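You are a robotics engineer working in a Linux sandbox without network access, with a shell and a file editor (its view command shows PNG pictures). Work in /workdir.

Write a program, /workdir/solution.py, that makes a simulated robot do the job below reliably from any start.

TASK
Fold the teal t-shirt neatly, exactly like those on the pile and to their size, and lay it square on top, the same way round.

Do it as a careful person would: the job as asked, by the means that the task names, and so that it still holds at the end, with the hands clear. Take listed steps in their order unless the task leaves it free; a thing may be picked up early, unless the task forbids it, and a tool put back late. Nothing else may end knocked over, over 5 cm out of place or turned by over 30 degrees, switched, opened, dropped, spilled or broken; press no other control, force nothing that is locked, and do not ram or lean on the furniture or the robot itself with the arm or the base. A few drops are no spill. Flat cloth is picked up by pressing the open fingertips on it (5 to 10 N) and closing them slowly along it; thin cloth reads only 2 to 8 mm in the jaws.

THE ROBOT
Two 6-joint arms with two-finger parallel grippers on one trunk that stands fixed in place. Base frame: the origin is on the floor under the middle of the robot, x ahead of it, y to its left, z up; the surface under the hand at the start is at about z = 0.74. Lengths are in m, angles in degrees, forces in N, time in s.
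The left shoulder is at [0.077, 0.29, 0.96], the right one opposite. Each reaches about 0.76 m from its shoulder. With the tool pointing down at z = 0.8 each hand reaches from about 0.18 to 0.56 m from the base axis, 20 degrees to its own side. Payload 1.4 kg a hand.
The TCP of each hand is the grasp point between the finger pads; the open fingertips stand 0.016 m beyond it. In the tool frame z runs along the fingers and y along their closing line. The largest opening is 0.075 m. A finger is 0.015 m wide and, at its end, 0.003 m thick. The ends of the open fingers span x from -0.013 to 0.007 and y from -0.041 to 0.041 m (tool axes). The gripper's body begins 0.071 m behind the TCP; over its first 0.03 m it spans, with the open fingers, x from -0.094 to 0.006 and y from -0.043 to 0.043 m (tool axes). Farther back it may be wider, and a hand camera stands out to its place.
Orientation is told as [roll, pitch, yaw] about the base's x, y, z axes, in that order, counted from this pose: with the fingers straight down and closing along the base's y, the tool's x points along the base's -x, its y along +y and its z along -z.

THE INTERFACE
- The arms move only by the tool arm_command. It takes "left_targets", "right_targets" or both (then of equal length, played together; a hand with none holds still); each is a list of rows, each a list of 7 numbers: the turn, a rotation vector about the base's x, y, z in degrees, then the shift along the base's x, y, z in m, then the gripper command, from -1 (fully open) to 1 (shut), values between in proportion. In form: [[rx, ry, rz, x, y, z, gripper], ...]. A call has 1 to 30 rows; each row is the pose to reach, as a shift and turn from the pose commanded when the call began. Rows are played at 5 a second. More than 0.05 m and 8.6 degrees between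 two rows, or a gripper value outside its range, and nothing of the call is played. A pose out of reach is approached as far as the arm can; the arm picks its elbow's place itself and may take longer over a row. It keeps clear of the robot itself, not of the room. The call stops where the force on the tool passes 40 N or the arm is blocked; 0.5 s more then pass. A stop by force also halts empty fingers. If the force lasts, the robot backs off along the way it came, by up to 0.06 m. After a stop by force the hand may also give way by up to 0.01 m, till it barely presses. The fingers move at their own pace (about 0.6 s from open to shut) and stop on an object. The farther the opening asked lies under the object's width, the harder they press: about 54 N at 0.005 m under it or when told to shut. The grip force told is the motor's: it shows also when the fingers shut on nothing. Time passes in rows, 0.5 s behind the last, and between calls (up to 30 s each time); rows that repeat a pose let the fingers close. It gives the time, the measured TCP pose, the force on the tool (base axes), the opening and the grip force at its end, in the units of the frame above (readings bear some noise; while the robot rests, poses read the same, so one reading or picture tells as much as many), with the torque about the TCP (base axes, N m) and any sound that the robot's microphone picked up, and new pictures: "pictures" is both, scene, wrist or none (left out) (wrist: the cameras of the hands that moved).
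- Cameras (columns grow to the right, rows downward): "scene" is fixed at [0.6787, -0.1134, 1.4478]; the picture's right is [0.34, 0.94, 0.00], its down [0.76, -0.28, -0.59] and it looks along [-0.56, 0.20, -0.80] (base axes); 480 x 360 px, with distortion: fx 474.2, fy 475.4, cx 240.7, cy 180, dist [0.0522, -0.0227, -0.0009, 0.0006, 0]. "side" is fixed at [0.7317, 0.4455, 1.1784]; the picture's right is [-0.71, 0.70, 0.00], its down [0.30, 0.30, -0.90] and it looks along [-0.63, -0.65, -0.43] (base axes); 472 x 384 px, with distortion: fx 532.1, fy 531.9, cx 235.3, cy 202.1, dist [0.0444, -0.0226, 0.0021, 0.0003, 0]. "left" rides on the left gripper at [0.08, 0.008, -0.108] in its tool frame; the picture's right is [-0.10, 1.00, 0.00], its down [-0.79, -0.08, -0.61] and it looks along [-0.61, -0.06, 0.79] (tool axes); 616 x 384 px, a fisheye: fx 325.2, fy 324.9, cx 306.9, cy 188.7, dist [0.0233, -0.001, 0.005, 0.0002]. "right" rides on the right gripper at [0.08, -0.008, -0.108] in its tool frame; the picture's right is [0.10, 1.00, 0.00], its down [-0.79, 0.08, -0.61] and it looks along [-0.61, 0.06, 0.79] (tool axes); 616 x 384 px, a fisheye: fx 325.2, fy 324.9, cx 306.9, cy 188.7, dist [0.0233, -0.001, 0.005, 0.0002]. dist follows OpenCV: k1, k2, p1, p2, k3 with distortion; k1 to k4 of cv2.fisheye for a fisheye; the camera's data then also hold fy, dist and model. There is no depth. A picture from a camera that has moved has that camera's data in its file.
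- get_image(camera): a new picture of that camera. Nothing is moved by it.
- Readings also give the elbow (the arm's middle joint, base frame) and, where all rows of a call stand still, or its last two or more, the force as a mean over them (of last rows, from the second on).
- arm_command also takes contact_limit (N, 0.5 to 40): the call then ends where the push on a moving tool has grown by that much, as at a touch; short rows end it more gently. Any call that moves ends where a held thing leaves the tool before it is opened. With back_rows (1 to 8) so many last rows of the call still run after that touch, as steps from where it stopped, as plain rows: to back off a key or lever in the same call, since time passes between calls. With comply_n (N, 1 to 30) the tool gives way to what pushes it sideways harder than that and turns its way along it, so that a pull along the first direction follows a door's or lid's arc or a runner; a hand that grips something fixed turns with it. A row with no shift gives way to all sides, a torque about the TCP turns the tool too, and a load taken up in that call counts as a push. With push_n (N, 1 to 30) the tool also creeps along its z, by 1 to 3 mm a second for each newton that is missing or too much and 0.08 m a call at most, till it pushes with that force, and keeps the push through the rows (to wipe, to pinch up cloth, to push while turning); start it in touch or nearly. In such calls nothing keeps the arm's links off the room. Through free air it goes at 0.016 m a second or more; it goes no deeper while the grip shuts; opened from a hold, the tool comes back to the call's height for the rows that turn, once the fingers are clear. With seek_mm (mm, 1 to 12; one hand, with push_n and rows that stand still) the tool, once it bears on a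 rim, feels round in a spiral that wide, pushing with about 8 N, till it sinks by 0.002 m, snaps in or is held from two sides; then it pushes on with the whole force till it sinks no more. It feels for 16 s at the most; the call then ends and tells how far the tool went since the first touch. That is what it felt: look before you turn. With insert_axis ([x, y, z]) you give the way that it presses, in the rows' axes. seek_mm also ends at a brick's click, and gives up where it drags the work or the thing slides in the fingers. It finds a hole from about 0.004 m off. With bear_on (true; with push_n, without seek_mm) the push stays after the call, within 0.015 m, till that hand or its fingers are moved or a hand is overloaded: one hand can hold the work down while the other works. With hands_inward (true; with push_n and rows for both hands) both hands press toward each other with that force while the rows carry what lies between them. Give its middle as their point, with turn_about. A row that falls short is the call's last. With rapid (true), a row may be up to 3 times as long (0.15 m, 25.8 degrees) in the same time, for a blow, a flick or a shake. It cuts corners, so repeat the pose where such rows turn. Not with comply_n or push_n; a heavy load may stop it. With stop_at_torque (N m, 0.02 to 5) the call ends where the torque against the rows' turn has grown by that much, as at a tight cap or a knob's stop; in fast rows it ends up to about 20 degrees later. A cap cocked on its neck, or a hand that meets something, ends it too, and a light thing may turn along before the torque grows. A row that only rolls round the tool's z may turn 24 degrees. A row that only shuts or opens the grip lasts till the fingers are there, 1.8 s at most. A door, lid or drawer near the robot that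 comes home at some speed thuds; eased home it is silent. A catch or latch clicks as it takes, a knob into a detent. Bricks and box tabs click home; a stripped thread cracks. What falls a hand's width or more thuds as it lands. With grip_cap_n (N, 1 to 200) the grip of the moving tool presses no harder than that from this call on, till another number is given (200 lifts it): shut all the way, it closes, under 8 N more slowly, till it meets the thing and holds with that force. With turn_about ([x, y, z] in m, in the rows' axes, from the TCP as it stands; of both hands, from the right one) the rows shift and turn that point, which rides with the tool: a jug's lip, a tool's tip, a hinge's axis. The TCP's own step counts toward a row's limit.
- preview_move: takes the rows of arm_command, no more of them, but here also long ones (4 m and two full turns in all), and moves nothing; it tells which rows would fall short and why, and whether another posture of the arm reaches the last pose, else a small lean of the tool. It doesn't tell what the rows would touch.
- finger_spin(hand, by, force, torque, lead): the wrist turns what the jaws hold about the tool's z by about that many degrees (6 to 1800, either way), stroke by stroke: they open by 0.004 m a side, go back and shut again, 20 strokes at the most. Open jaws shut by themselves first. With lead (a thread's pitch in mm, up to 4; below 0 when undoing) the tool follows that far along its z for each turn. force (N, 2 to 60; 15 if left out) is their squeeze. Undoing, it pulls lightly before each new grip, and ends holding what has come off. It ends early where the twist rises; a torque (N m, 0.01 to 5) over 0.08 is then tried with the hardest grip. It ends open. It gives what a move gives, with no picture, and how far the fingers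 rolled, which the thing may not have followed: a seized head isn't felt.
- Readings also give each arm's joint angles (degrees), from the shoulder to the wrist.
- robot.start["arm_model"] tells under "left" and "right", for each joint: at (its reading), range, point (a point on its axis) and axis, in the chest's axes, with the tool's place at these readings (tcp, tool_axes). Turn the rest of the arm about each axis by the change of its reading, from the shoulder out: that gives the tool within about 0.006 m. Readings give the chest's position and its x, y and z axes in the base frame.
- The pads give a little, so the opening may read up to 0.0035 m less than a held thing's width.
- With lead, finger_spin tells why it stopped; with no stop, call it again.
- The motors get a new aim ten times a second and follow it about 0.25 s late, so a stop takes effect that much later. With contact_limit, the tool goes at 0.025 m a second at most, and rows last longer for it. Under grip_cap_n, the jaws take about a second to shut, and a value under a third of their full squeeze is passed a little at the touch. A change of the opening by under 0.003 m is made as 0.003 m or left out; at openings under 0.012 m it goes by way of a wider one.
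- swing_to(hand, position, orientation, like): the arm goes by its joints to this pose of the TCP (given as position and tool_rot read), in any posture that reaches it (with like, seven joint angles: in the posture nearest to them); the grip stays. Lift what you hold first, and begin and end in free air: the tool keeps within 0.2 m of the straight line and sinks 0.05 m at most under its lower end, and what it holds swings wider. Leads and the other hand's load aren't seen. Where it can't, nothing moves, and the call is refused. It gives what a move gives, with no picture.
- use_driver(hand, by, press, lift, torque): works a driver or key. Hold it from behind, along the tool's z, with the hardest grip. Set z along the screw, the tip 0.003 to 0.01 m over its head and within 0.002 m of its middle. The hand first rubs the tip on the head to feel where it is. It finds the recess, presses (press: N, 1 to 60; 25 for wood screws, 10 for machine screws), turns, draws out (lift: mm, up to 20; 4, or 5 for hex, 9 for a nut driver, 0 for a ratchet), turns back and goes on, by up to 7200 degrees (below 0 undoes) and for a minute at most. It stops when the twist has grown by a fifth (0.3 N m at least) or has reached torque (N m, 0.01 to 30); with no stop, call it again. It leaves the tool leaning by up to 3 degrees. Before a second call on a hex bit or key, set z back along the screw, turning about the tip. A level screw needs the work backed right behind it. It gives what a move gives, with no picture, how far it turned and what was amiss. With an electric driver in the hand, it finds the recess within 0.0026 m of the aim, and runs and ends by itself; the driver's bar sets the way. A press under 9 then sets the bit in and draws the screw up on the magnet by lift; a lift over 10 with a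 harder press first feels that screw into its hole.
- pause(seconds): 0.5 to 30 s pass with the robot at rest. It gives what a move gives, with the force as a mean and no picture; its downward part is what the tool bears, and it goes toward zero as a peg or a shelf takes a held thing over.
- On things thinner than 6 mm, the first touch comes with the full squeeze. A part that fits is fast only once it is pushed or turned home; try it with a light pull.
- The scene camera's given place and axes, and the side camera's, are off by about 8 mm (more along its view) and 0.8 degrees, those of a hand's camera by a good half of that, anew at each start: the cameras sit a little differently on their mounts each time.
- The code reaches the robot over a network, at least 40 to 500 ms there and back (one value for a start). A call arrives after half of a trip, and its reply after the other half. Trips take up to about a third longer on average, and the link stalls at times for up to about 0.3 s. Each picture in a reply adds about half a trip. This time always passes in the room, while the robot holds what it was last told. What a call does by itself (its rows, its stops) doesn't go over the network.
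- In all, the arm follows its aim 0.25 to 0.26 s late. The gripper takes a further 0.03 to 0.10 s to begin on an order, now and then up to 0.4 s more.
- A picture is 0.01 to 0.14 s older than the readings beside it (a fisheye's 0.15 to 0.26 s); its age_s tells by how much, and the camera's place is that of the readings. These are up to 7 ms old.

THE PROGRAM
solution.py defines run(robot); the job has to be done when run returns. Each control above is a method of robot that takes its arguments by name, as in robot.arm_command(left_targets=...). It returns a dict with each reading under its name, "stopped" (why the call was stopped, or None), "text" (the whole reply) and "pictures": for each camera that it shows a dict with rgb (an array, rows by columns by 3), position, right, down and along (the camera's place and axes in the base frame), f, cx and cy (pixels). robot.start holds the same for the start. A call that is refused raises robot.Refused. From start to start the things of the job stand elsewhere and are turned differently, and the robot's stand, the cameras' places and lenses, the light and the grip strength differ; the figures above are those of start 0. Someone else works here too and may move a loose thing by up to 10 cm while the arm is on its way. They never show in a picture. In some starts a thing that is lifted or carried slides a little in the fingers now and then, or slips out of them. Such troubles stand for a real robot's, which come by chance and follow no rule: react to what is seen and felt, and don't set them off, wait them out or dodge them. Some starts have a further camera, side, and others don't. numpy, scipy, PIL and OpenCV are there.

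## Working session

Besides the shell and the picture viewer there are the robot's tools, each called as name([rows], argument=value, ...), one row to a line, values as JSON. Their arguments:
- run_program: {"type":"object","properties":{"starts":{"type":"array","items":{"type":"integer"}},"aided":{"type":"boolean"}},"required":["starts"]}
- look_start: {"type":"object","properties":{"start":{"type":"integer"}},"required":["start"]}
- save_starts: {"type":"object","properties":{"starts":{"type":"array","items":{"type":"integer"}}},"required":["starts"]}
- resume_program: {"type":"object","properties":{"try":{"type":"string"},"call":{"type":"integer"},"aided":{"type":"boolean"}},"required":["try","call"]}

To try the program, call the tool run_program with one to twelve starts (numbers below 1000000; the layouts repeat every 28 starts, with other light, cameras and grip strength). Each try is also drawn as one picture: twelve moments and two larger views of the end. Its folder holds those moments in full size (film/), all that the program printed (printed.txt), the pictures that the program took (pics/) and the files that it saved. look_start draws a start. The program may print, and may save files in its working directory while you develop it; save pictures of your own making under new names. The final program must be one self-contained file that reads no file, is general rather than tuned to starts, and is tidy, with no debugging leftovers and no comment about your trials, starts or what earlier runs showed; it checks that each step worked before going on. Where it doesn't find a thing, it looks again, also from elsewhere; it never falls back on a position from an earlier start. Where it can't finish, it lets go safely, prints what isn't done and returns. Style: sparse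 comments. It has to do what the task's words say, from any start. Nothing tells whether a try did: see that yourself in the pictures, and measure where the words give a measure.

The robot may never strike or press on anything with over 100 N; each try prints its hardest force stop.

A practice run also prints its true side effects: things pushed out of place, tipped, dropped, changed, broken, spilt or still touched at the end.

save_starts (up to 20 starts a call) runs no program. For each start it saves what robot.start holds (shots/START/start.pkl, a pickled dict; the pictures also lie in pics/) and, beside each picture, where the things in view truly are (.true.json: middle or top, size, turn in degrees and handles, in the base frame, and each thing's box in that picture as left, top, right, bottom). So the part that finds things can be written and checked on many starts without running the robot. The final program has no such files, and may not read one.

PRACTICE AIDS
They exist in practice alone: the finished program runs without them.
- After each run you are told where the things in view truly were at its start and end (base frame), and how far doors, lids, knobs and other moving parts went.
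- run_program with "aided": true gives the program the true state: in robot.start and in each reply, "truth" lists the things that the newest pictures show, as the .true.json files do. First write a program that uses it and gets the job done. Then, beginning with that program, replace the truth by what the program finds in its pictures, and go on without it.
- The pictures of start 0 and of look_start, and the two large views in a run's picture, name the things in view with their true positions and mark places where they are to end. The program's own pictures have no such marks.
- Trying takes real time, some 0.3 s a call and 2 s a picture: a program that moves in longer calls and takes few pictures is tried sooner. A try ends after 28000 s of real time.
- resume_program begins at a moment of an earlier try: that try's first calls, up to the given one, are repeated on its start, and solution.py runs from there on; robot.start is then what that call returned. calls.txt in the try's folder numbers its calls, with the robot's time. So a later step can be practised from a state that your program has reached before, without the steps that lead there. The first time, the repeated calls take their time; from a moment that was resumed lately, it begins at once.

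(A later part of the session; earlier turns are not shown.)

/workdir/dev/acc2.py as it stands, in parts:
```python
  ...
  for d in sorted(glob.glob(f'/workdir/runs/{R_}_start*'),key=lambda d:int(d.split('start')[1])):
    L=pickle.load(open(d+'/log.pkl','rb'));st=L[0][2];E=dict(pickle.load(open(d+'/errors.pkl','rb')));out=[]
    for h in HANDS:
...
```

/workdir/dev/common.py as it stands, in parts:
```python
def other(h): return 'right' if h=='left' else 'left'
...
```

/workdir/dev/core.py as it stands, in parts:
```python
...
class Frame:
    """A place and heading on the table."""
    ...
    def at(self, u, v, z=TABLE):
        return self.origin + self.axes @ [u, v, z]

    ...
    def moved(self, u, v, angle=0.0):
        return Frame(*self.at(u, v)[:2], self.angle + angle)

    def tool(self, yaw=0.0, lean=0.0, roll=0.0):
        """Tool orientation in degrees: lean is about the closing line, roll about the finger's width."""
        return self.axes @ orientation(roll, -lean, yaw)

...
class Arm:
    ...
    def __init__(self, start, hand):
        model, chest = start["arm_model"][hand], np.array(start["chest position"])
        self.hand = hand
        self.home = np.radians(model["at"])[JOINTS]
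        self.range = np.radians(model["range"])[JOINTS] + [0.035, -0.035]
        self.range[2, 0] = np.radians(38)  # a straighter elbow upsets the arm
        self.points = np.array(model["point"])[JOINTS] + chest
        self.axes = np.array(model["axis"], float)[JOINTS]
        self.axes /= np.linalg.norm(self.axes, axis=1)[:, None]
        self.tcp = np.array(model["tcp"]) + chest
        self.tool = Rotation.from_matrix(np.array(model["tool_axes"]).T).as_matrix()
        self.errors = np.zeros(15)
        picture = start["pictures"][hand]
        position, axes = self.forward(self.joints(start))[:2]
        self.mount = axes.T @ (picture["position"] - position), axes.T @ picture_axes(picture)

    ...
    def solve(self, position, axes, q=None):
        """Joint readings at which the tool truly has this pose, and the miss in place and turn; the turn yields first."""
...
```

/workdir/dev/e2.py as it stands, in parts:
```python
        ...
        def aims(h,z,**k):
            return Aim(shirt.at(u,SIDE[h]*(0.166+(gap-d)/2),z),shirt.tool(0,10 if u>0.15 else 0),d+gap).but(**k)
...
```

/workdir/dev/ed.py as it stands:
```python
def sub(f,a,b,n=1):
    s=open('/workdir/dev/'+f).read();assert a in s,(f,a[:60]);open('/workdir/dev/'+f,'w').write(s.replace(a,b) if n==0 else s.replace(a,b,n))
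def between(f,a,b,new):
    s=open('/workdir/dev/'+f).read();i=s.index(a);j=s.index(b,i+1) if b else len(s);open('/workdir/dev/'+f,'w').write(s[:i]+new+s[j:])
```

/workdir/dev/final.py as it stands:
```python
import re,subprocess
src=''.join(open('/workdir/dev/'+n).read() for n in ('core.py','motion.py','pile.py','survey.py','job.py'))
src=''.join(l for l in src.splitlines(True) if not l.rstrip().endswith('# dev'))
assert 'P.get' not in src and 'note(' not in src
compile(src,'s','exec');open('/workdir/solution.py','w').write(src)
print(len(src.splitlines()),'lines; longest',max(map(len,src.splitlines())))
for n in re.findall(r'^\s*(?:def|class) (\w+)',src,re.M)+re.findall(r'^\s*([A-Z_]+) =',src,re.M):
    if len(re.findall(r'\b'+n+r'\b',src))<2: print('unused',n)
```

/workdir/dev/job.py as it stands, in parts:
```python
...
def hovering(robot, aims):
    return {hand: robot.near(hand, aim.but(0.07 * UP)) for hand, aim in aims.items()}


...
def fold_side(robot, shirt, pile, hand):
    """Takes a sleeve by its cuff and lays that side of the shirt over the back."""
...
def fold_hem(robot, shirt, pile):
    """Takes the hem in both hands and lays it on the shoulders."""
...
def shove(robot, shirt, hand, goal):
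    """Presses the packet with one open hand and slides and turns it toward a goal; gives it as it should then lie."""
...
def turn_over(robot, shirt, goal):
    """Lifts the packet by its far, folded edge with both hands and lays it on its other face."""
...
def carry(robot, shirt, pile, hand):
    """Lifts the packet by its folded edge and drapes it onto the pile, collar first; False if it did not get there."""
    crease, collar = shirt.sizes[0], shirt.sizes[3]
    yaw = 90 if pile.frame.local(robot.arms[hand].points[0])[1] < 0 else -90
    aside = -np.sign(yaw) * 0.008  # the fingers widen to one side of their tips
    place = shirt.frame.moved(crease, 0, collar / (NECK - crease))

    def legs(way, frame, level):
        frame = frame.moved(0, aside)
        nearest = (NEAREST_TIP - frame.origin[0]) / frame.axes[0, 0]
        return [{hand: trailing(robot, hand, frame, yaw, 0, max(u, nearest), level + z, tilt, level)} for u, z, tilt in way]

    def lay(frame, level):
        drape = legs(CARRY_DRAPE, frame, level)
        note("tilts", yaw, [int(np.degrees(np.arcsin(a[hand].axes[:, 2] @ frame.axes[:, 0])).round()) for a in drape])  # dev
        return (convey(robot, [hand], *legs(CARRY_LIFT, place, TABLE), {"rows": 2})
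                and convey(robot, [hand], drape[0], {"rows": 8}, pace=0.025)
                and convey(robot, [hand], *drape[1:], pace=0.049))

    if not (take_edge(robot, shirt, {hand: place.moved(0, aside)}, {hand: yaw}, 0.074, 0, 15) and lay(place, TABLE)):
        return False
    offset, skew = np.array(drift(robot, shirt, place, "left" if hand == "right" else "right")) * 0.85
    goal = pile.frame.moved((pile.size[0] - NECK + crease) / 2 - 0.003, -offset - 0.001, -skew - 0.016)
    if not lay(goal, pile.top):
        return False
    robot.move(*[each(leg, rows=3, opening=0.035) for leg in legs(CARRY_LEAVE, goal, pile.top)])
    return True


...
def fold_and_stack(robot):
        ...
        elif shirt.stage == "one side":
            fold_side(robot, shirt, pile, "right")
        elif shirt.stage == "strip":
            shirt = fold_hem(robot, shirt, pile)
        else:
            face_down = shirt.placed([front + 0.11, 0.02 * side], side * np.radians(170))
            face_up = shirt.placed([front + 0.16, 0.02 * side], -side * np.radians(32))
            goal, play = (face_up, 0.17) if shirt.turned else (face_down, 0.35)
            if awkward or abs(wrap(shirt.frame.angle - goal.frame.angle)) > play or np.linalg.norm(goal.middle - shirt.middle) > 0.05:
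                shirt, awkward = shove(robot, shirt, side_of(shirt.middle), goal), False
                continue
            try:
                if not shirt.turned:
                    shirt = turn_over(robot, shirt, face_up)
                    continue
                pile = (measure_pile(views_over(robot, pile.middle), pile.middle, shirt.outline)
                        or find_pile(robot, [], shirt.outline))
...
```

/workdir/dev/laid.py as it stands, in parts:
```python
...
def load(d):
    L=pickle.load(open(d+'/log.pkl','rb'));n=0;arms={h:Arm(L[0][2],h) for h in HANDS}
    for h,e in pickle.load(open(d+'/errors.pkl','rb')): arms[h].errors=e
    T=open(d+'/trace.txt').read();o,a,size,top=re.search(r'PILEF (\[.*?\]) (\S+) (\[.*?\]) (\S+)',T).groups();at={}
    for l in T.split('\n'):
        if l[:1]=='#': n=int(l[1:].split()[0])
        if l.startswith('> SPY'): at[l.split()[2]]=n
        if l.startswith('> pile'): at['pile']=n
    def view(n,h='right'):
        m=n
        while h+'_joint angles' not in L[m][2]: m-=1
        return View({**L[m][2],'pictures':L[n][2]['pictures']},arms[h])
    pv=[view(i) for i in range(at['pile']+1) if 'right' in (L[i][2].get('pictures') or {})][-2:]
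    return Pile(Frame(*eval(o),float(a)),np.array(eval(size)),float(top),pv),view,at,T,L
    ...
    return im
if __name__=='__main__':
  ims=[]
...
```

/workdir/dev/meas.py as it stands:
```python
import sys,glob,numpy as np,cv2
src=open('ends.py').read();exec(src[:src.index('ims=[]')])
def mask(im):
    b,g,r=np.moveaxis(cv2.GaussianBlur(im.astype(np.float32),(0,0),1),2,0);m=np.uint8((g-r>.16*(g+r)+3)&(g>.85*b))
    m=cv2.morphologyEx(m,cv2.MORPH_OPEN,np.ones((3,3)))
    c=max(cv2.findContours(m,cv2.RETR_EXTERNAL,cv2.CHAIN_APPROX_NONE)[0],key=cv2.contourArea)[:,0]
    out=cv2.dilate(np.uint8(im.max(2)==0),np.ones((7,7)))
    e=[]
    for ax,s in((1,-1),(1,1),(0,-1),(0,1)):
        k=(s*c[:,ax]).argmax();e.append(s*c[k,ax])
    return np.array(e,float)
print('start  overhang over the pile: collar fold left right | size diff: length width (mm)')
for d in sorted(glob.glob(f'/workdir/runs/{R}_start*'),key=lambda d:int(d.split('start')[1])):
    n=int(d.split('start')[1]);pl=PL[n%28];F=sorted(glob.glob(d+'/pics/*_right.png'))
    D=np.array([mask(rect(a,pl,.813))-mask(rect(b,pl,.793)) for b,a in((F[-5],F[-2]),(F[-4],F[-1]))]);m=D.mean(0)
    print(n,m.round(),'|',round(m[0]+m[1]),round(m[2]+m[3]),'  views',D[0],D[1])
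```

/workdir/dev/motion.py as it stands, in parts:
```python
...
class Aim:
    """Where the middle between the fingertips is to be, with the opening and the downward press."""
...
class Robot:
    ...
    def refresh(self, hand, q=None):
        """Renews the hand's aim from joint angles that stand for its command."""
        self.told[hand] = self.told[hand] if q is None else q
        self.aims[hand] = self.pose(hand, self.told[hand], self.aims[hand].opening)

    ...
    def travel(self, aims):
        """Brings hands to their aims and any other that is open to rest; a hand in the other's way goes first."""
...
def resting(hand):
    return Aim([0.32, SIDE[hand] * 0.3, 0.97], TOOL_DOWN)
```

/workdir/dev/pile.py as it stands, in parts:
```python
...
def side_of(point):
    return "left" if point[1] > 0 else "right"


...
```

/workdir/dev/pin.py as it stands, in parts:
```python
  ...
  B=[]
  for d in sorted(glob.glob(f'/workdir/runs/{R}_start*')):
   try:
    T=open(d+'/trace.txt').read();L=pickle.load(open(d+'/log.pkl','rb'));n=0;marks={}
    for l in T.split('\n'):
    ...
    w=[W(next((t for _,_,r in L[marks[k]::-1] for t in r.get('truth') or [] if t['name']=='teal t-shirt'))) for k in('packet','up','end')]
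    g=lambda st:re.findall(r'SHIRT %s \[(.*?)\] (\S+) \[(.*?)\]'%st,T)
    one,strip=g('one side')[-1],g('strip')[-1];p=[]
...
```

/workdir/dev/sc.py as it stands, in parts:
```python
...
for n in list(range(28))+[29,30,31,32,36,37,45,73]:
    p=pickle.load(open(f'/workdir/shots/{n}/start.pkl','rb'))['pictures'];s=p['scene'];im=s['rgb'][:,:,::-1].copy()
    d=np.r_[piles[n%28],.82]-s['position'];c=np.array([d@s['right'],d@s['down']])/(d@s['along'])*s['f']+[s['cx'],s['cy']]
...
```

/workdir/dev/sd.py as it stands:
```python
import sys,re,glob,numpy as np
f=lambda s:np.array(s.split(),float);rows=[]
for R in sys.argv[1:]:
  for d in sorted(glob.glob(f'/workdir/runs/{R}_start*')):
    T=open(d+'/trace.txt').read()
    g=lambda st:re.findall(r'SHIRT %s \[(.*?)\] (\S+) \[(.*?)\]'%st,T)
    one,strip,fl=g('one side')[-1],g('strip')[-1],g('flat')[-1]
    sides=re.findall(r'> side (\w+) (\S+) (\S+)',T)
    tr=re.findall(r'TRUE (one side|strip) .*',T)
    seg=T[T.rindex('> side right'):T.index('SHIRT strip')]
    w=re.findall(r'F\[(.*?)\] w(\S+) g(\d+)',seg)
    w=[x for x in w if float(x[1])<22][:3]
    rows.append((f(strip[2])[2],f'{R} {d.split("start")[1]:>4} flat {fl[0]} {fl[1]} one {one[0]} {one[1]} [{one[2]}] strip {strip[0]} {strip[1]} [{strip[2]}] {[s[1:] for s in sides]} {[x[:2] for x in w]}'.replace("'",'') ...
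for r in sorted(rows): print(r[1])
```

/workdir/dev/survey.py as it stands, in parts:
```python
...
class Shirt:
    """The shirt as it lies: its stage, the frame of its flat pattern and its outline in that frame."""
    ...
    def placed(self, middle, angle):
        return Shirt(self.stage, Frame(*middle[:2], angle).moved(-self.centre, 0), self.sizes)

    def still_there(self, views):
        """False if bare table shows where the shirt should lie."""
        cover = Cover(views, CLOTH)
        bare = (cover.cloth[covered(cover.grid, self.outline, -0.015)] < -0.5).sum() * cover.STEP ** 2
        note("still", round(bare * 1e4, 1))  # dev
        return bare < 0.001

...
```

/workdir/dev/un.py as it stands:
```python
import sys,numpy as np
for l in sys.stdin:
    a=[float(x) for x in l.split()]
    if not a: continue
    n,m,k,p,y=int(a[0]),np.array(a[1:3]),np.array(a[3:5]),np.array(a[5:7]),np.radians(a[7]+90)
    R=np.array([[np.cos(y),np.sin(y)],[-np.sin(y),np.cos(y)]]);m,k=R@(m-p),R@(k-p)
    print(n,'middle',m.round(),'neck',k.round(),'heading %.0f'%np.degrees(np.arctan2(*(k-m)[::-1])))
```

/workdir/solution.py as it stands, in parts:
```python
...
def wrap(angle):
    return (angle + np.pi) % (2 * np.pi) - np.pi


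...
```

```bash
cd /workdir/dev; python3 final.py; cat > mc.py <<'EOF'
import sys,glob,pickle,re,collections,numpy as np,multiprocessing as mp
sys.path.insert(0,'/workdir');import solution as S
class Raw: pass
class Dry(S.Robot):
    def play(self,rows,**o):
        for h in rows[-1]: self.told[h],self.aims[h]=rows[-1][h]
        return True
    def holds(self,h): return True
    def opening(self,h): return .003
S.approach=lambda robot,shirt,aims: robot.travel(S.hovering(robot,aims))
S.drift=lambda *a:(np.random.randn()*.008,np.random.randn()*.07)
f=lambda s:np.array(s.split(),float)
def one(d):
    rng=np.random.default_rng(abs(hash(d))%2**32);out=[]
    T=open(d+'/trace.txt').read();n=int(d.split('start')[1]);start=pickle.load(open(d+'/log.pkl','rb'))[0][2]
    if not isinstance(start['pictures'],dict) or 'left' not in start['pictures']:
        try: start=pickle.load(open(f'/workdir/shots/{n}/start.pkl','rb'))
        except Exception: return out
    m=re.search(r'PILEF (\[.*?\]) (\S+) (\[.*?\]) (\S+)',T)
    if not m: return out
    raw=Raw();raw.start=start;E=dict(pickle.load(open(d+'/errors.pkl','rb')))
    def robot():
        r=Dry(raw)
        for h in S.HANDS: r.arms[h].errors=E[h];r.refresh(h)
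        r.travel({h:S.resting(h) for h in S.HANDS});return r
    pile=Raw();pile.frame=S.Frame(*eval(m[1]),float(m[2]));pile.size=np.array(eval(m[3]));pile.top=float(m[4]);pile.length,pile.width=pile.size
    def shirt(st,k=-1,sp=.008,sa=2):
        a,b,c=re.findall(r'SHIRT %s \[(.*?)\] (\S+) \[(.*?)\]'%st,T)[k]
        s=S.Shirt(st,S.Frame(0,0,0),tuple(f(c)/1e3));return s.placed(f(a)/1e3+rng.normal(0,sp,2),np.radians(float(b)+rng.normal(0,sa)))
    def attempt(name,fn,s):
        try: fn(robot(),s);out.append((name,'ok',n,*s.middle[:2],np.degrees(s.frame.angle)))
        except S.Unfinished as e: out.append((name,type(e).__name__+' '+re.sub(r'\[.*','',str(e)),n,*s.middle[:2],np.degrees(s.frame.angle)))
    front=float(re.search(r'front (\S+)',T)[1])
    for _ in range(2):
        attempt('left',lambda r,s:S.fold_side(r,s,pile,'left'),shirt('flat'))
        attempt('right',lambda r,s:S.fold_side(r,s,pile,'right'),shirt('one side'))
        attempt('hem',lambda r,s:S.fold_hem(r,s,pile),shirt('strip'))
        s=shirt('packet',0);down=s.placed([front+.11,-.02],-np.radians(170));up=s.placed([front+.16,-.02],np.radians(32))
        attempt('shove',lambda r,s:S.shove(r,s,S.side_of(s.middle),down),s)
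        s=down.placed(down.middle[:2]+rng.normal(0,.012,2),down.frame.angle+rng.uniform(-.35,.35))
        attempt('turn',lambda r,s:S.turn_over(r,s,up),s)
        attempt('nudge',lambda r,s:S.shove(r,s,S.side_of(s.middle),down),s)
        s=up.placed(up.middle[:2]+rng.normal(0,.015,2),up.frame.angle+rng.uniform(-.17,.17))
        attempt('carry',lambda r,s:S.carry(r,s,pile,'right'),s)
    return out
if __name__=='__main__':
    D=[d for R in sys.argv[1:] for d in glob.glob(f'/workdir/runs/{R}_start*')]
    O=[o for r in mp.Pool().map(one,D,1) for o in r]
    for k,v in sorted(collections.Counter(o[:2] for o in O).items()): print(v,k)
    for o in sorted(O):
        if o[1]!='ok': print(o[0],o[1],o[2],np.round(o[3:],3))
EOF
nproc; time OMP_NUM_THREADS=1 timeout 560 python3 mc.py 049 050 054 047
```

```text
1226 lines; longest 146
unused run
2
90 ('carry', 'ok')
90 ('hem', 'ok')
90 ('left', 'ok')
90 ('nudge', 'ok')
90 ('right', 'ok')
90 ('shove', 'ok')
90 ('turn', 'ok')
real	4m2.466s
user	7m55.425s
sys	0m1.083s
```

```bash
cd /workdir/dev; cat > mc2.py <<'EOF'
exec(open('mc.py').read().split('def one')[0])
d='/workdir/runs/054_start44';start=pickle.load(open(d+'/log.pkl','rb'))[0][2]
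print(type(start['pictures']), list(start['pictures']))
raw=Raw();raw.start=start;E=dict(pickle.load(open(d+'/errors.pkl','rb')))
def robot():
    r=Dry(raw)
    for h in S.HANDS: r.arms[h].errors=E[h];r.refresh(h)
    r.travel({h:S.resting(h) for h in S.HANDS});return r
s0=S.Shirt('packet',S.Frame(0,0,0),(.215,.082,.083,-.004));up=s0.placed([.41,-.02],np.radians(32));down=s0.placed([.36,-.02],np.radians(-170))
for xy in((.371,-.029),(.36,-.02),(.39,-.02),(.34,-.02),(.36,.01),(.36,-.05)):
  row=[]
  for a in (-190,-180,-170,-160,-155,-150.4):
    s=s0.placed(xy,np.radians(a))
    try: S.turn_over(robot(),s,up);row.append('ok')
    except S.Unfinished as e: row.append(str(e)[4:9])
  print(xy,row)
s=s0.placed((.371,-.029),np.radians(-150.4));g=S.shove(robot(),s,'right',down);print(g.middle,np.degrees(g.frame.angle))
r=robot();print(np.degrees(r.arms['right'].range).round())
for lean in(33,42):
  fr=s.frame.moved(.215,.052);a=S.Aim(fr.at(0,0,.745),fr.tool(-90,lean));q,m1,m2=r.arms['right'].solve(a.tcp,a.axes);print(np.degrees(q).round(),m1,m2,a.underside)
EOF
python3 mc2.py
```

```text
<class 'dict'> ['scene', 'right', 'left', 'side']
(0.371, -0.029) ['ok', 'ok', 'ok', 'ok', 'ok', 'right']
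(0.36, -0.02) ['ok', 'ok', 'ok', 'ok', 'ok', 'ok']
(0.39, -0.02) ['ok', 'ok', 'ok', 'ok', 'right', 'right']
(0.34, -0.02) ['ok', 'ok', 'ok', 'ok', 'ok', 'ok']
(0.36, 0.01) ['ok', 'ok', 'ok', 'ok', 'ok', 'right']
(0.36, -0.05) ['ok', 'ok', 'ok', 'ok', 'ok', 'ok']
[ 0.36 -0.02  0.74] -170.0
[[-146.  171.]
 [ -86.  116.]
 [  38.  173.]
 [ -86.   86.]
 [   4.  176.]
 [-116.  116.]]
[ 25.  74.  38.  74.  56. -92.] 4.036822119213852e-05 0.0064661340565003115 0.7704240276240303
[ 22.  76.  38.  74.  48. -95.] 0.00018502361194435574 0.03077516664883305 0.7486195098504881
```

```bash
cd /workdir/dev; python3 sd.py 054 | cut -c1-250; grep "TRUE strip" ../runs/054_*/trace.txt | cut -c9-; for n in 2020 2032 16; do grep -A14 "> side left" ../runs/054_start$n/trace.txt | grep -v "w7[45]" | cut -c1-120;grep -A9 "> side right" ../runs/054_start$n/trace.txt | grep -v "w7[45]" | cut -c1-120;  grep "> pile" ../runs/054_start$n/trace.txt; done
```

```text
054   16 flat 496.  90. 0.5 one 497. 102. 1.9 [78. 85.] strip 497.  92. 0.4 [ 6. 84. 84. -1.] [(0.045, -0.87), (0.045, -0.43)] [(-6, -3, 6, 1.8), (-5, -4, 3, 1.3), (-7, -6, 2, 1.3)]
054   44 flat 494. 101. 2.9 one 494. 111. 4.0 [75. 88.] strip 496. 104. 2.3 [ 5. 77. 85. -3.] [(0.045, -0.87), (0.045, -0.42)] [(-9, -6, 6, 3.3), (-6, -5, 4, 3.0), (6, 6, -1, 20.4)]
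054 2018 flat 499. 132. 1.1 one 500. 143. 1.5 [78. 90.] strip 500. 137. -0.0 [ 4. 80. 85. -4.] [(0.045, -0.85), (0.045, -0.34)] [(-4, -4, 6, 2.0), (-5, -6, 4, 2.0), (6, 6, -2, 20.0)]
054   39 flat 457.  95. 1.4 one 458. 102. 2.5 [66. 87.] strip 460.  89. 0.6 [ 4. 76. 87. -1.] [(0.045, -0.92), (0.045, -0.59)] [(-5, -4, 5, 2.2), (-5, -4, 2, 2.2), (0, 2, 0, 20.2)]
054    2 flat 498. 136. 1.5 one 501. 146. 1.7 [80. 93.] strip 502. 145. -0.1 [ -0.  78.  88. -11.] [(0.045, -0.85), (0.045, -0.34)] [(-4, -4, 6, 2.2), (-5, -5, 2, 2.2), (4, 4, -2, 20.0)]
054   11 flat 458.  96. 1.8 one 458. 102. 2.9 [81. 87.] strip 460.  91. 0.3 [ 7. 83. 88.  1.] [(0.045, -0.94), (0.045, -0.59)] [(-4, -3, 4, 3.1), (-5, -4, 2, 3.1), (-3, -3, -1, 20.2)]
054   30 flat 500. 136. 1.7 one 501. 144. 2.0 [91. 98.] strip 502. 146. 0.0 [  4.  84.  88. -10.] [(0.045, -0.85), (0.045, -0.34)] [(-5, -3, 5, 2.8), (-5, -5, 3, 2.8), (3, 3, -2, 20.5)]
054 2027 flat 460.  86. 1.4 one 460.  91. 2.3 [80. 92.] strip 460.  91. 0.1 [ 6. 75. 88. -2.] [(0.045, -0.92), (0.045, -0.63)] [(-3, -2, 5, 3.5), (1, 0, 2, 2.4), (1, 2, -2, 20.5)]
054 2032 flat 497.  91. 0.7 one 497. 103. 1.8 [74. 88.] strip 498.  88. 1.4 [ 7. 90. 90.  1.] [(0.045, -0.87), (0.045, -0.38)] [(-3, -1, 6, 2.4), (-7, -5, 4, 2.2), (6, 4, -2, 20.5)]
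054 2020 flat 460.  68. 0.8 one 461.  79. 2.2 [71. 89.] strip 461.  68. -0.1 [ 8. 77. 95.  2.] [(0.045, -0.9), (0.045, -0.63)] [(-2, -1, 7, 2.6), (0, -1, 2, 2.2), (1, 2, -1, 20.5)]
054_start11/trace.txt:> TRUE strip 0.765 [[7, -4], [15, 61], [356, -11], [352, 68], [432, 13]]
054_start16/trace.txt:> TRUE strip 0.772 [[10, -47], [20, 78], [337, 7], [354, 70], [432, 11]]
054_start2/trace.txt:> TRUE strip 0.774 [[7, -69], [3, 53], [340, -1], [337, 66], [422, -8]]
054_start2018/trace.txt:> TRUE strip 0.769 [[12, -67], [8, 44], [335, 3], [336, 70], [428, -2]]
054_start2020/trace.txt:> TRUE strip 0.77 [[26, -43], [27, 64], [367, -34], [358, 32], [443, 6]]
054_start2027/trace.txt:> TRUE strip 0.771 [[23, -54], [19, 66], [360, -42], [355, 64], [436, 0]]
054_start2032/trace.txt:> TRUE strip 0.769 [[5, -33], [20, 76], [345, 12], [350, 52], [435, 14]]
054_start30/trace.txt:> TRUE strip 0.769 [[16, -70], [4, 33], [346, -16], [339, 71], [427, -9]]
054_start39/trace.txt:> TRUE strip 0.776 [[13, -14], [22, 67], [359, -12], [349, 56], [435, 8]]
054_start44/trace.txt:> TRUE strip 0.774 [[12, -6], [21, 64], [341, -5], [340, 46], [435, -8]]
> side left 0.045 -0.9
#27 arm_command t=60.9 wall 2  | l n11 [0.572, 0.31, 0.842] F[0, 0, 2] w44.2 g0
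#28 arm_command t=61.8 wall 1  | l n2 [0.571, 0.31, 0.842] F[-2, 0, 0] w44.2 g0
> still 0.0
#29 arm_command t=65.0 wall 11  | l n12 [0.568, 0.298, 0.759] F[-3, 0, 4] w3.5 g7
#30 arm_command t=67.9 wall 14  | l n11 [0.582, 0.043, 0.796] F[-5, 3, 2] w3.5 g7
#31 arm_command t=70.1 wall 8  | l n8 [0.575, 0.005, 0.858] F[-3, 1, -2] w20.2 g0
> stages [('flat', 345), ('one side', 0), ('strip', 152), ('packet', 525)]
> SHIRT one side [461.  79.] 2.2 [71. 89.]
> side right 0.045 -0.63
> side right 0.045 -0.63
#36 arm_command t=83.5 wall 1  | r n11 [0.581, -0.161, 0.832] F[-4, -1, 0] w44.2 g0
#37 arm_command t=84.4 wall 1  | r n2 [0.582, -0.161, 0.832] F[-4, 0, 0] w44.2 g0
> still 0.0
#38 arm_command t=87.5 wall 11  | r n12 [0.58, -0.152, 0.758] F[-2, -1, 7] w2.6 g10
#39 arm_command t=90.5 wall 16  | r n12 [0.582, 0.096, 0.782] F[0, -1, 2] w2.2 g9
#40 arm_command t=92.8 wall 6  | r n8 [0.575, 0.132, 0.846] F[1, 2, -1] w20.5 g0
> pile 0.8343156418907361 0.796 [0.2074 0.1794]
> pile 0.8405644793163314 0.792 [0.2101 0.1822]
> side left 0.045 -0.87
#28 arm_command t=66.9 wall 2  | l n11 [0.599, 0.345, 0.841] F[-3, 0, 0] w44.0 g0
#29 arm_command t=68.0 wall 2  | l n2 [0.599, 0.345, 0.841] F[-4, 0, 0] w44.0 g0
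> still 0.0
#30 arm_command t=71.3 wall 12  | l n12 [0.593, 0.334, 0.76] F[-6, 2, 6] w2.7 g9
#31 arm_command t=74.2 wall 17  | l n11 [0.611, 0.077, 0.793] F[2, 0, 1] w2.7 g9
#32 arm_command t=76.5 wall 9  | l n8 [0.605, 0.038, 0.849] F[0, 0, -2] w19.7 g0
> stages [('flat', 334), ('one side', 0), ('strip', 138), ('packet', 454)]
> SHIRT one side [497. 103.] 1.8 [74. 88.]
> side right 0.045 -0.38
#36 arm_command t=88.2 wall 2  | r n11 [0.61, -0.129, 0.829] F[1, 0, 0] w44.0 g0
> side right 0.045 -0.38
#36 arm_command t=88.2 wall 2  | r n11 [0.61, -0.129, 0.829] F[1, 0, 0] w44.0 g0
#37 arm_command t=89.3 wall 2  | r n2 [0.61, -0.13, 0.829] F[-2, 0, 2] w44.0 g0
> still 0.0
#38 arm_command t=92.5 wall 14  | r n12 [0.606, -0.121, 0.751] F[-3, -1, 6] w2.4 g8
#39 arm_command t=95.6 wall 19  | r n12 [0.61, 0.123, 0.768] F[-7, -5, 4] w2.2 g6
#40 arm_command t=97.9 wall 10  | r n8 [0.612, 0.162, 0.841] F[6, 4, -2] w20.5 g0
> pile 0.8130297286995911 0.802 [0.2061 0.1789]
> pile 0.82243718506521 0.796 [0.2095 0.1801]
> side left 0.045 -0.87
#28 arm_command t=66.2 wall 2  | l n11 [0.596, 0.341, 0.84] F[-5, -1, 0] w43.9 g0
#29 arm_command t=67.3 wall 1  | l n2 [0.596, 0.341, 0.84] F[-6, -1, 0] w43.9 g0
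> still 0.0
#30 arm_command t=70.5 wall 11  | l n12 [0.594, 0.328, 0.76] F[-2, 0, 5] w2.4 g54
#31 arm_command t=73.4 wall 18  | l n11 [0.606, 0.078, 0.787] F[-7, 2, 1] w2.2 g54
#32 arm_command t=75.7 wall 11  | l n8 [0.603, 0.037, 0.851] F[-1, 0, -2] w20.4 g0
> stages [('flat', 332), ('one side', 0), ('strip', 150), ('packet', 563)]
> SHIRT one side [497. 102.] 1.9 [78. 85.]
> side right 0.045 -0.43
#36 arm_command t=87.2 wall 2  | r n11 [0.608, -0.133, 0.829] F[-6, -3, 1] w43.9 g0
> side right 0.045 -0.43
#36 arm_command t=87.2 wall 2  | r n11 [0.608, -0.133, 0.829] F[-6, -3, 1] w43.9 g0
#37 arm_command t=88.3 wall 2  | r n2 [0.608, -0.133, 0.829] F[-3, 0, 0] w43.9 g0
> still 0.0
#38 arm_command t=91.5 wall 12  | r n12 [0.602, -0.124, 0.751] F[-6, -3, 6] w1.8 g54
#39 arm_command t=94.6 wall 20  | r n12 [0.607, 0.122, 0.767] F[-5, -4, 3] w1.3 g54
> THIN right
#40 arm_command t=95.6 wall 6  | r n2 [0.609, 0.142, 0.772] F[-7, -6, 2] w1.3 g54
#41 arm_command t=97.9 wall 8  | r n8 [0.61, 0.161, 0.841] F[5, 6, -2] w20.4 g0
> pile 0.8212133279575579 0.798 [0.2089 0.1817]
> pile 0.8124704914041327 0.796 [0.21  0.182]
```

```bash
cd /workdir/dev; cat > /tmp/e.py <<'EOF'
from ed import *
sub('job.py','''if awkward or abs(wrap(shirt.frame.angle - goal.frame.angle)) > play or np.linalg.norm(goal.middle - shirt.middle) > 0.05:''','''if awkward or not shirt.lies_like(goal, play):''')
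sub('survey.py','''    def still_there(self''','''    def lies_like(self, other, play):
        return abs(wrap(self.frame.angle - other.frame.angle)) < play and np.linalg.norm(self.middle - other.middle) < 0.05

    def still_there(self''')
EOF
PYTHONPATH=. python3 /tmp/e.py; python3 final.py; cp ../solution.py old/final_055.py; diff old/final_051.py ../solution.py; python3 mc2.py | head -4; grep -n "open(\|pickle\|note(\|truth\|SHOTS" ../solution.py
```

```text
1229 lines; longest 146
unused run
32a33,36
> class OutOfReach(Unfinished):
>     pass
> 
> 
770a775,777
>     def lies_like(self, other, play):
>         return abs(wrap(self.frame.angle - other.frame.angle)) < play and np.linalg.norm(self.middle - other.middle) < 0.05
> 
965a973,976
>         if robot.opening(hand) < 0.00175:  # so thin a pinch holds only the cuff's edge and leaves the sleeve longer
>             slack = min(0.02, sweep - 0.01)
>             robot.move({hand: robot.aims[hand].but(-outward * slack), "rows": 2})
>             sweep -= slack
1052c1063
<             raise Unfinished("the folded shirt lies out of reach")
---
>             raise OutOfReach(f"the {hand} hand cannot reach the folded edge")
1074c1085
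<     raise Unfinished(f"the {hand} hand cannot reach {frame.at(u, 0, z).round(2)}")
---
>     raise OutOfReach(f"the {hand} hand cannot reach {frame.at(u, 0, z).round(2)}")
1169c1180,1181
<     slides, hand, side = 0, side_of(pile.middle), SIDE[side_of(pile.middle)]
---
>     hand, slides, awkward = side_of(pile.middle), 0, False
>     side = SIDE[hand]
1188,1192c1200,1206
<             if abs(wrap(shirt.frame.angle - goal.frame.angle)) > play or np.linalg.norm(goal.middle - shirt.middle) > 0.05:
<                 shirt = shove(robot, shirt, side_of(shirt.middle), goal)
<             elif not shirt.turned:
<                 shirt = turn_over(robot, shirt, face_up)
<             else:
---
>             if awkward or not shirt.lies_like(goal, play):
>                 shirt, awkward = shove(robot, shirt, side_of(shirt.middle), goal), False
>                 continue
>             try:
>                 if not shirt.turned:
>                     shirt = turn_over(robot, shirt, face_up)
>                     continue
1197a1212,1214
>             except OutOfReach:
>                 robot.release()
>                 awkward = True
<class 'dict'> ['scene', 'right', 'left', 'side']
(0.371, -0.029) ['ok', 'ok', 'ok', 'ok', 'ok', 'right']
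(0.36, -0.02) ['ok', 'ok', 'ok', 'ok', 'ok', 'ok']
(0.39, -0.02) ['ok', 'ok', 'ok', 'ok', 'right', 'right']
```

run_program(starts=[2040,2041,2042,2043,2044,2045,2046,2047,2048,2049,2050,2051])

```text
start 2040: the program ran to its end; ended at 303 s after 105 calls; force stops 0; side effects: none; picture: runs/055_start2040/film.png
truly, at the start (base frame, m): teal t-shirt middle [0.49, 0.125, 0.742], its own corners (two of the hem, then the upper outer ends) [[0.265, -0.05, 0.742], [0.252, 0.283, 0.742], [0.595, 0.382, 0.743], [0.614, -0.123, 0.743]], the middle of its top edge [0.693, 0.133, 0.742], 100% lying open; folded teal t-shirt middle [0.476, -0.351, 0.792], turned -117.0 degrees; folded teal t-shirt middle [0.483, -0.353, 0.771], turned -116.0 degrees; folded teal t-shirt middle [0.479, -0.345, 0.75], turned -119.0 degrees
truly, at the end (base frame, m): teal t-shirt middle [0.467, -0.344, 0.814], its own corners (two of the hem, then the upper outer ends) [[0.551, -0.373, 0.82], [0.547, -0.411, 0.811], [0.526, -0.347, 0.817], [0.483, -0.404, 0.813]], the middle of its top edge [0.562, -0.391, 0.804], 27% lying open; folded teal t-shirt middle [0.476, -0.35, 0.792], turned -117.0 degrees; folded teal t-shirt middle [0.483, -0.353, 0.771], turned -116.0 degrees; folded teal t-shirt middle [0.479, -0.345, 0.75], turned -119.0 degrees
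The t-shirt lies folded on the pile.

start 2041: the program ran to its end; ended at 315 s after 105 calls; force stops 0; side effects: none; picture: runs/055_start2041/film.png
truly, at the start (base frame, m): teal t-shirt middle [0.423, -0.094, 0.742], its own corners (two of the hem, then the upper outer ends) [[0.223, -0.298, 0.742], [0.167, 0.031, 0.742], [0.493, 0.174, 0.743], [0.579, -0.323, 0.743]], the middle of its top edge [0.623, -0.06, 0.742], 100% lying open; folded teal t-shirt middle [0.469, -0.533, 0.792], turned -109.0 degrees; folded teal t-shirt middle [0.477, -0.54, 0.771], turned -107.0 degrees; folded teal t-shirt middle [0.472, -0.531, 0.75], turned -110.0 degrees
truly, at the end (base frame, m): teal t-shirt middle [0.466, -0.522, 0.815], its own corners (two of the hem, then the upper outer ends) [[0.552, -0.536, 0.809], [0.557, -0.577, 0.804], [0.512, -0.494, 0.816], [0.505, -0.582, 0.818]], the middle of its top edge [0.571, -0.556, 0.804], 27% lying open; folded teal t-shirt middle [0.469, -0.533, 0.792], turned -109.0 degrees; folded teal t-shirt middle [0.477, -0.54, 0.771], turned -107.0 degrees; folded teal t-shirt middle [0.472, -0.531, 0.75], turned -110.0 degrees
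The t-shirt lies folded on the pile.

start 2042: the program ran to its end; ended at 339 s after 105 calls; force stops 0; side effects: none; picture: runs/055_start2042/film.png
truly, at the start (base frame, m): teal t-shirt middle [0.44, 0.123, 0.742], its own corners (two of the hem, then the upper outer ends) [[0.227, -0.066, 0.742], [0.193, 0.265, 0.742], [0.529, 0.385, 0.743], [0.58, -0.117, 0.743]], the middle of its top edge [0.642, 0.143, 0.742], 100% lying open; folded teal t-shirt middle [0.401, -0.319, 0.792], turned -110.0 degrees; folded teal t-shirt middle [0.408, -0.326, 0.771], turned -108.0 degrees; folded teal t-shirt middle [0.404, -0.317, 0.75], turned -111.0 degrees
truly, at the end (base frame, m): teal t-shirt middle [0.393, -0.319, 0.815], its own corners (two of the hem, then the upper outer ends) [[0.485, -0.364, 0.814], [0.462, -0.381, 0.808], [0.452, -0.275, 0.812], [0.409, -0.405, 0.809]], the middle of its top edge [0.5, -0.349, 0.817], 24% lying open; folded teal t-shirt middle [0.401, -0.319, 0.792], turned -110.0 degrees; folded teal t-shirt middle [0.408, -0.326, 0.771], turned -108.0 degrees; folded teal t-shirt middle [0.404, -0.317, 0.75], turned -111.0 degrees
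The t-shirt lies folded on the pile.

start 2043: the program ran to its end; ended at 295 s after 98 calls; force stops 0; side effects: none; picture: runs/055_start2043/film.png
truly, at the start (base frame, m): teal t-shirt middle [0.494, -0.035, 0.742], its own corners (two of the hem, then the upper outer ends) [[0.303, -0.247, 0.742], [0.233, 0.079, 0.742], [0.553, 0.236, 0.743], [0.659, -0.257, 0.743]], the middle of its top edge [0.692, 0.008, 0.742], 100% lying open; folded teal t-shirt middle [0.453, -0.531, 0.792], turned -67.0 degrees; folded teal t-shirt middle [0.463, -0.533, 0.771], turned -66.0 degrees; folded teal t-shirt middle [0.456, -0.528, 0.75], turned -69.0 degrees
truly, at the end (base frame, m): teal t-shirt middle [0.439, -0.525, 0.815], its own corners (two of the hem, then the upper outer ends) [[0.511, -0.488, 0.82], [0.534, -0.497, 0.815], [0.463, -0.463, 0.816], [0.501, -0.564, 0.808]], the middle of its top edge [0.544, -0.485, 0.806], 26% lying open; folded teal t-shirt middle [0.451, -0.532, 0.792], turned -67.0 degrees; folded teal t-shirt middle [0.463, -0.533, 0.771], turned -66.0 degrees; folded teal t-shirt middle [0.456, -0.528, 0.75], turned -69.0 degrees
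The t-shirt lies folded on the pile.

start 2044: the program ran to its end; ended at 317 s after 105 calls; force stops 0; side effects: none; picture: runs/055_start2044/film.png
truly, at the start (base frame, m): teal t-shirt middle [0.448, 0.027, 0.742], its own corners (two of the hem, then the upper outer ends) [[0.228, -0.154, 0.742], [0.206, 0.178, 0.742], [0.545, 0.287, 0.743], [0.58, -0.217, 0.743]], the middle of its top edge [0.65, 0.041, 0.742], 100% lying open; folded teal t-shirt middle [0.368, -0.428, 0.792], turned -64.0 degrees; folded teal t-shirt middle [0.378, -0.43, 0.771], turned -63.0 degrees; folded teal t-shirt middle [0.37, -0.428, 0.75], turned -66.0 degrees
truly, at the end (base frame, m): teal t-shirt middle [0.361, -0.421, 0.815], its own corners (two of the hem, then the upper outer ends) [[0.432, -0.354, 0.813], [0.468, -0.386, 0.81], [0.394, -0.363, 0.817], [0.432, -0.426, 0.814]], the middle of its top edge [0.461, -0.378, 0.813], 27% lying open; folded teal t-shirt middle [0.368, -0.428, 0.792], turned -64.0 degrees; folded teal t-shirt middle [0.378, -0.43, 0.771], turned -63.0 degrees; folded teal t-shirt middle [0.37, -0.428, 0.75], turned -66.0 degrees
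The t-shirt lies folded on the pile.

start 2045: the program ran to its end; ended at 312 s after 105 calls; force stops 0; side effects: none; picture: runs/055_start2045/film.png
truly, at the start (base frame, m): teal t-shirt middle [0.503, 0.077, 0.742], its own corners (two of the hem, then the upper outer ends) [[0.309, -0.132, 0.742], [0.243, 0.195, 0.742], [0.566, 0.347, 0.743], [0.665, -0.148, 0.743]], the middle of its top edge [0.702, 0.117, 0.742], 100% lying open; folded teal t-shirt middle [0.385, -0.306, 0.792], turned -118.0 degrees; folded teal t-shirt middle [0.391, -0.308, 0.771], turned -117.0 degrees; folded teal t-shirt middle [0.388, -0.301, 0.75], turned -119.0 degrees
truly, at the end (base frame, m): teal t-shirt middle [0.377, -0.299, 0.815], its own corners (two of the hem, then the upper outer ends) [[0.465, -0.353, 0.814], [0.452, -0.377, 0.815], [0.423, -0.286, 0.82], [0.399, -0.364, 0.819]], the middle of its top edge [0.462, -0.351, 0.817], 26% lying open; folded teal t-shirt middle [0.385, -0.306, 0.792], turned -118.0 degrees; folded teal t-shirt middle [0.391, -0.308, 0.771], turned -117.0 degrees; folded teal t-shirt middle [0.388, -0.301, 0.75], turned -119.0 degrees
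The t-shirt lies folded on the pile.

start 2046: the program ran to its end; ended at 354 s after 113 calls; force stops 0; side effects: none; picture: runs/055_start2046/film.png
truly, at the start (base frame, m): teal t-shirt middle [0.555, 0.153, 0.742], its own corners (two of the hem, then the upper outer ends) [[0.351, -0.046, 0.742], [0.301, 0.283, 0.742], [0.631, 0.419, 0.743], [0.706, -0.08, 0.743]], the middle of its top edge [0.756, 0.183, 0.742], 100% lying open; folded teal t-shirt middle [0.562, -0.273, 0.792], turned -106.0 degrees; folded teal t-shirt middle [0.571, -0.281, 0.771], turned -105.0 degrees; folded teal t-shirt middle [0.566, -0.273, 0.75], turned -107.0 degrees
truly, at the end (base frame, m): teal t-shirt middle [0.554, -0.269, 0.814], its own corners (two of the hem, then the upper outer ends) [[0.655, -0.299, 0.823], [0.665, -0.315, 0.818], [0.606, -0.223, 0.816], [0.563, -0.334, 0.811]], the middle of its top edge [0.65, -0.299, 0.831], 25% lying open; folded teal t-shirt middle [0.562, -0.272, 0.792], turned -106.0 degrees; folded teal t-shirt middle [0.57, -0.281, 0.771], turned -105.0 degrees; folded teal t-shirt middle [0.566, -0.273, 0.75], turned -107.0 degrees
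The t-shirt lies folded on the pile.

start 2047: the program ran to its end; ended at 333 s after 114 calls; force stops 0; side effects: none; picture: runs/055_start2047/film.png
truly, at the start (base frame, m): teal t-shirt middle [0.432, 0.071, 0.742], its own corners (two of the hem, then the upper outer ends) [[0.187, -0.075, 0.742], [0.215, 0.257, 0.742], [0.568, 0.313, 0.743], [0.525, -0.19, 0.743]], the middle of its top edge [0.634, 0.054, 0.742], 100% lying open; folded teal t-shirt middle [0.345, -0.4, 0.792], turned -115.0 degrees; folded teal t-shirt middle [0.351, -0.403, 0.771], turned -114.0 degrees; folded teal t-shirt middle [0.348, -0.394, 0.75], turned -117.0 degrees
truly, at the end (base frame, m): teal t-shirt middle [0.325, -0.384, 0.816], its own corners (two of the hem, then the upper outer ends) [[0.415, -0.416, 0.807], [0.384, -0.455, 0.805], [0.378, -0.378, 0.817], [0.35, -0.457, 0.816]], the middle of its top edge [0.429, -0.43, 0.804], 26% lying open; folded teal t-shirt middle [0.345, -0.4, 0.792], turned -115.0 degrees; folded teal t-shirt middle [0.351, -0.403, 0.771], turned -114.0 degrees; folded teal t-shirt middle [0.348, -0.394, 0.75], turned -117.0 degrees
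The t-shirt lies folded on the pile.

start 2048: the program ran to its end; ended at 286 s after 104 calls; force stops 0; side effects: none; picture: runs/055_start2048/film.png
truly, at the start (base frame, m): teal t-shirt middle [0.507, 0.106, 0.742], its own corners (two of the hem, then the upper outer ends) [[0.258, -0.033, 0.742], [0.296, 0.298, 0.742], [0.65, 0.344, 0.743], [0.592, -0.158, 0.743]], the middle of its top edge [0.709, 0.083, 0.742], 100% lying open; folded teal t-shirt middle [0.399, -0.347, 0.792], turned -78.0 degrees; folded teal t-shirt middle [0.41, -0.343, 0.771], turned -76.0 degrees; folded teal t-shirt middle [0.403, -0.338, 0.75], turned -79.0 degrees
truly, at the end (base frame, m): teal t-shirt middle [0.394, -0.348, 0.814], its own corners (two of the hem, then the upper outer ends) [[0.475, -0.313, 0.813], [0.499, -0.332, 0.813], [0.435, -0.304, 0.815], [0.454, -0.379, 0.813]], the middle of its top edge [0.503, -0.329, 0.814], 26% lying open; folded teal t-shirt middle [0.398, -0.348, 0.792], turned -78.0 degrees; folded teal t-shirt middle [0.41, -0.343, 0.771], turned -76.0 degrees; folded teal t-shirt middle [0.403, -0.338, 0.75], turned -79.0 degrees
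The t-shirt lies folded on the pile.

start 2049: the program ran to its end; ended at 278 s after 97 calls; force stops 0; side effects: none; picture: runs/055_start2049/film.png
truly, at the start (base frame, m): teal t-shirt middle [0.485, 0.113, 0.742], its own corners (two of the hem, then the upper outer ends) [[0.255, -0.056, 0.742], [0.252, 0.277, 0.742], [0.597, 0.366, 0.743], [0.602, -0.139, 0.743]], the middle of its top edge [0.688, 0.115, 0.742], 100% lying open; folded teal t-shirt middle [0.334, -0.321, 0.792], turned -74.0 degrees; folded teal t-shirt middle [0.345, -0.319, 0.771], turned -72.0 degrees; folded teal t-shirt middle [0.338, -0.313, 0.75], turned -75.0 degrees
truly, at the end (base frame, m): teal t-shirt middle [0.328, -0.313, 0.815], its own corners (two of the hem, then the upper outer ends) [[0.413, -0.272, 0.818], [0.434, -0.305, 0.815], [0.35, -0.267, 0.816], [0.392, -0.354, 0.811]], the middle of its top edge [0.433, -0.285, 0.813], 25% lying open; folded teal t-shirt middle [0.334, -0.321, 0.792], turned -74.0 degrees; folded teal t-shirt middle [0.345, -0.319, 0.771], turned -72.0 degrees; folded teal t-shirt middle [0.338, -0.313, 0.75], turned -75.0 degrees
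The t-shirt lies folded on the pile.

start 2050: the program ran to its end; ended at 282 s after 103 calls; force stops 0; side effects: none; picture: runs/055_start2050/film.png
truly, at the start (base frame, m): teal t-shirt middle [0.513, -0.094, 0.742], its own corners (two of the hem, then the upper outer ends) [[0.283, -0.263, 0.742], [0.28, 0.07, 0.742], [0.625, 0.16, 0.743], [0.631, -0.345, 0.743]], the middle of its top edge [0.716, -0.092, 0.742], 100% lying open; folded teal t-shirt middle [0.525, -0.467, 0.792], turned -84.0 degrees
truly, at the end (base frame, m): teal t-shirt middle [0.515, -0.457, 0.814], its own corners (two of the hem, then the upper outer ends) [[0.606, -0.434, 0.809], [0.621, -0.459, 0.809], [0.562, -0.423, 0.819], [0.569, -0.504, 0.812]], the middle of its top edge [0.622, -0.446, 0.81], 26% lying open; folded teal t-shirt middle [0.525, -0.467, 0.792], turned -84.0 degrees; folded teal t-shirt middle [0.538, -0.463, 0.771], turned -83.0 degrees; folded teal t-shirt middle [0.531, -0.46, 0.75], turned -86.0 degrees
The t-shirt lies folded on the pile.

start 2051: the program ran to its end; ended at 296 s after 106 calls; force stops 0; side effects: none; picture: runs/055_start2051/film.png
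truly, at the start (base frame, m): teal t-shirt middle [0.464, 0.093, 0.742], its own corners (two of the hem, then the upper outer ends) [[0.279, -0.124, 0.742], [0.199, 0.199, 0.742], [0.515, 0.366, 0.743], [0.636, -0.124, 0.743]], the middle of its top edge [0.661, 0.142, 0.742], 100% lying open; folded teal t-shirt middle [0.432, -0.331, 0.792], turned -116.0 degrees; folded teal t-shirt middle [0.438, -0.334, 0.771], turned -115.0 degrees; folded teal t-shirt middle [0.435, -0.325, 0.75], turned -117.0 degrees
truly, at the end (base frame, m): teal t-shirt middle [0.421, -0.321, 0.815], its own corners (two of the hem, then the upper outer ends) [[0.506, -0.359, 0.817], [0.493, -0.381, 0.809], [0.457, -0.315, 0.816], [0.438, -0.387, 0.812]], the middle of its top edge [0.515, -0.374, 0.808], 26% lying open; folded teal t-shirt middle [0.431, -0.331, 0.792], turned -116.0 degrees; folded teal t-shirt middle [0.438, -0.334, 0.771], turned -115.0 degrees; folded teal t-shirt middle [0.435, -0.325, 0.75], turned -117.0 degrees
The t-shirt lies folded on the pile.
```

```bash
cd /workdir/dev; python3 un.py <<'EOF'
2040 467 -344 562 -391 476 -350 -117
2041 466 -522 571 -556 469 -533 -109
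2042 393 -319 500 -349 401 -319 -110
2043 439 -525 544 -485 451 -532 -67
2044 361 -421 461 -378 368 -428 -64
2045 377 -299 462 -351 385 -306 -118
2046 554 -269 650 -299 562 -272 -106
2047 325 -384 429 -430 345 -400 -115
2048 394 -348 503 -329 398 -348 -78
2049 328 -313 433 -285 334 -321 -74
2050 515 -457 622 -446 525 -467 -84
2051 421 -321 515 -374 431 -331 -116
EOF
python3 meas.py 055; python3 ends.py 055
```

```text
2040 middle [-11.   1.] neck [95.  3.] heading 1
2041 middle [-6.  9.] neck [104.  11.] heading 1
2042 middle [-8. -3.] neck [103.   6.] heading 4
2043 middle [-8. 11.] neck [104.   7.] heading -2
2044 middle [-3.  9.] neck [106.   4.] heading -3
2045 middle [-10.   2.] neck [89. -4.] heading -3
2046 middle [-9.  1.] neck [92. -2.] heading -1
2047 middle [-25.   6.] neck [89.  8.] heading 1
2048 middle [-4.  1.] neck [107.  -3.] heading -2
2049 middle [-4.  9.] neck [105.   7.] heading -1
2050 middle [-9. 11.] neck [99. 11.] heading -0
2051 middle [-13.   5.] neck [94. -2.] heading -3
start  overhang over the pile: collar fold left right | size diff: length width (mm)
2040 [2. 4. 7. 4.] | 7 11   views [3. 6. 7. 3.] [2. 3. 7. 5.]
2041 [16.  4.  8. -4.] | 20 4   views [16.  5. 15. -2.] [16.  4.  1. -5.]
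2042 [ 6.  4. -5. -2.] | 10 -8   views [ 5.  5. -9. -1.] [ 8.  3. -1. -4.]
2043 [ 5.  6.  7. -6.] | 10 0   views [ 6.  2.  8. -4.] [ 4.  9.  6. -9.]
2044 [14.  2. 18.  2.] | 16 20   views [17.  1. 22.  1.] [10.  4. 14.  4.]
2045 [-2.  7.  4.  2.] | 4 6   views [-5.  7.  7.  1.] [0. 7. 1. 4.]
2046 [ 4.  0. -4. -2.] | 4 -5   views [ 1.  0. -4. -2.] [ 6.  0. -3. -1.]
2047 [-6. 19.  5. -6.] | 12 -1   views [-6. 19.  5. -2.] [ -7.  19.   5. -10.]
2048 [ 6.  2.  1. 10.] | 7 11   views [8. 1. 2. 9.] [ 3.  2.  0. 11.]
2049 [ 8.  2.  8. -6.] | 10 2   views [ 9.  2. 12. -2.] [  7.   3.   5. -10.]
2050 [12.  2. 12. -8.] | 14 4   views [14.  1. 16. -6.] [  9.   4.   8. -11.]
2051 [-0.  9.  5. -2.] | 8 4   views [-1. 10.  7. -3.] [0. 8. 3. 0.]
```

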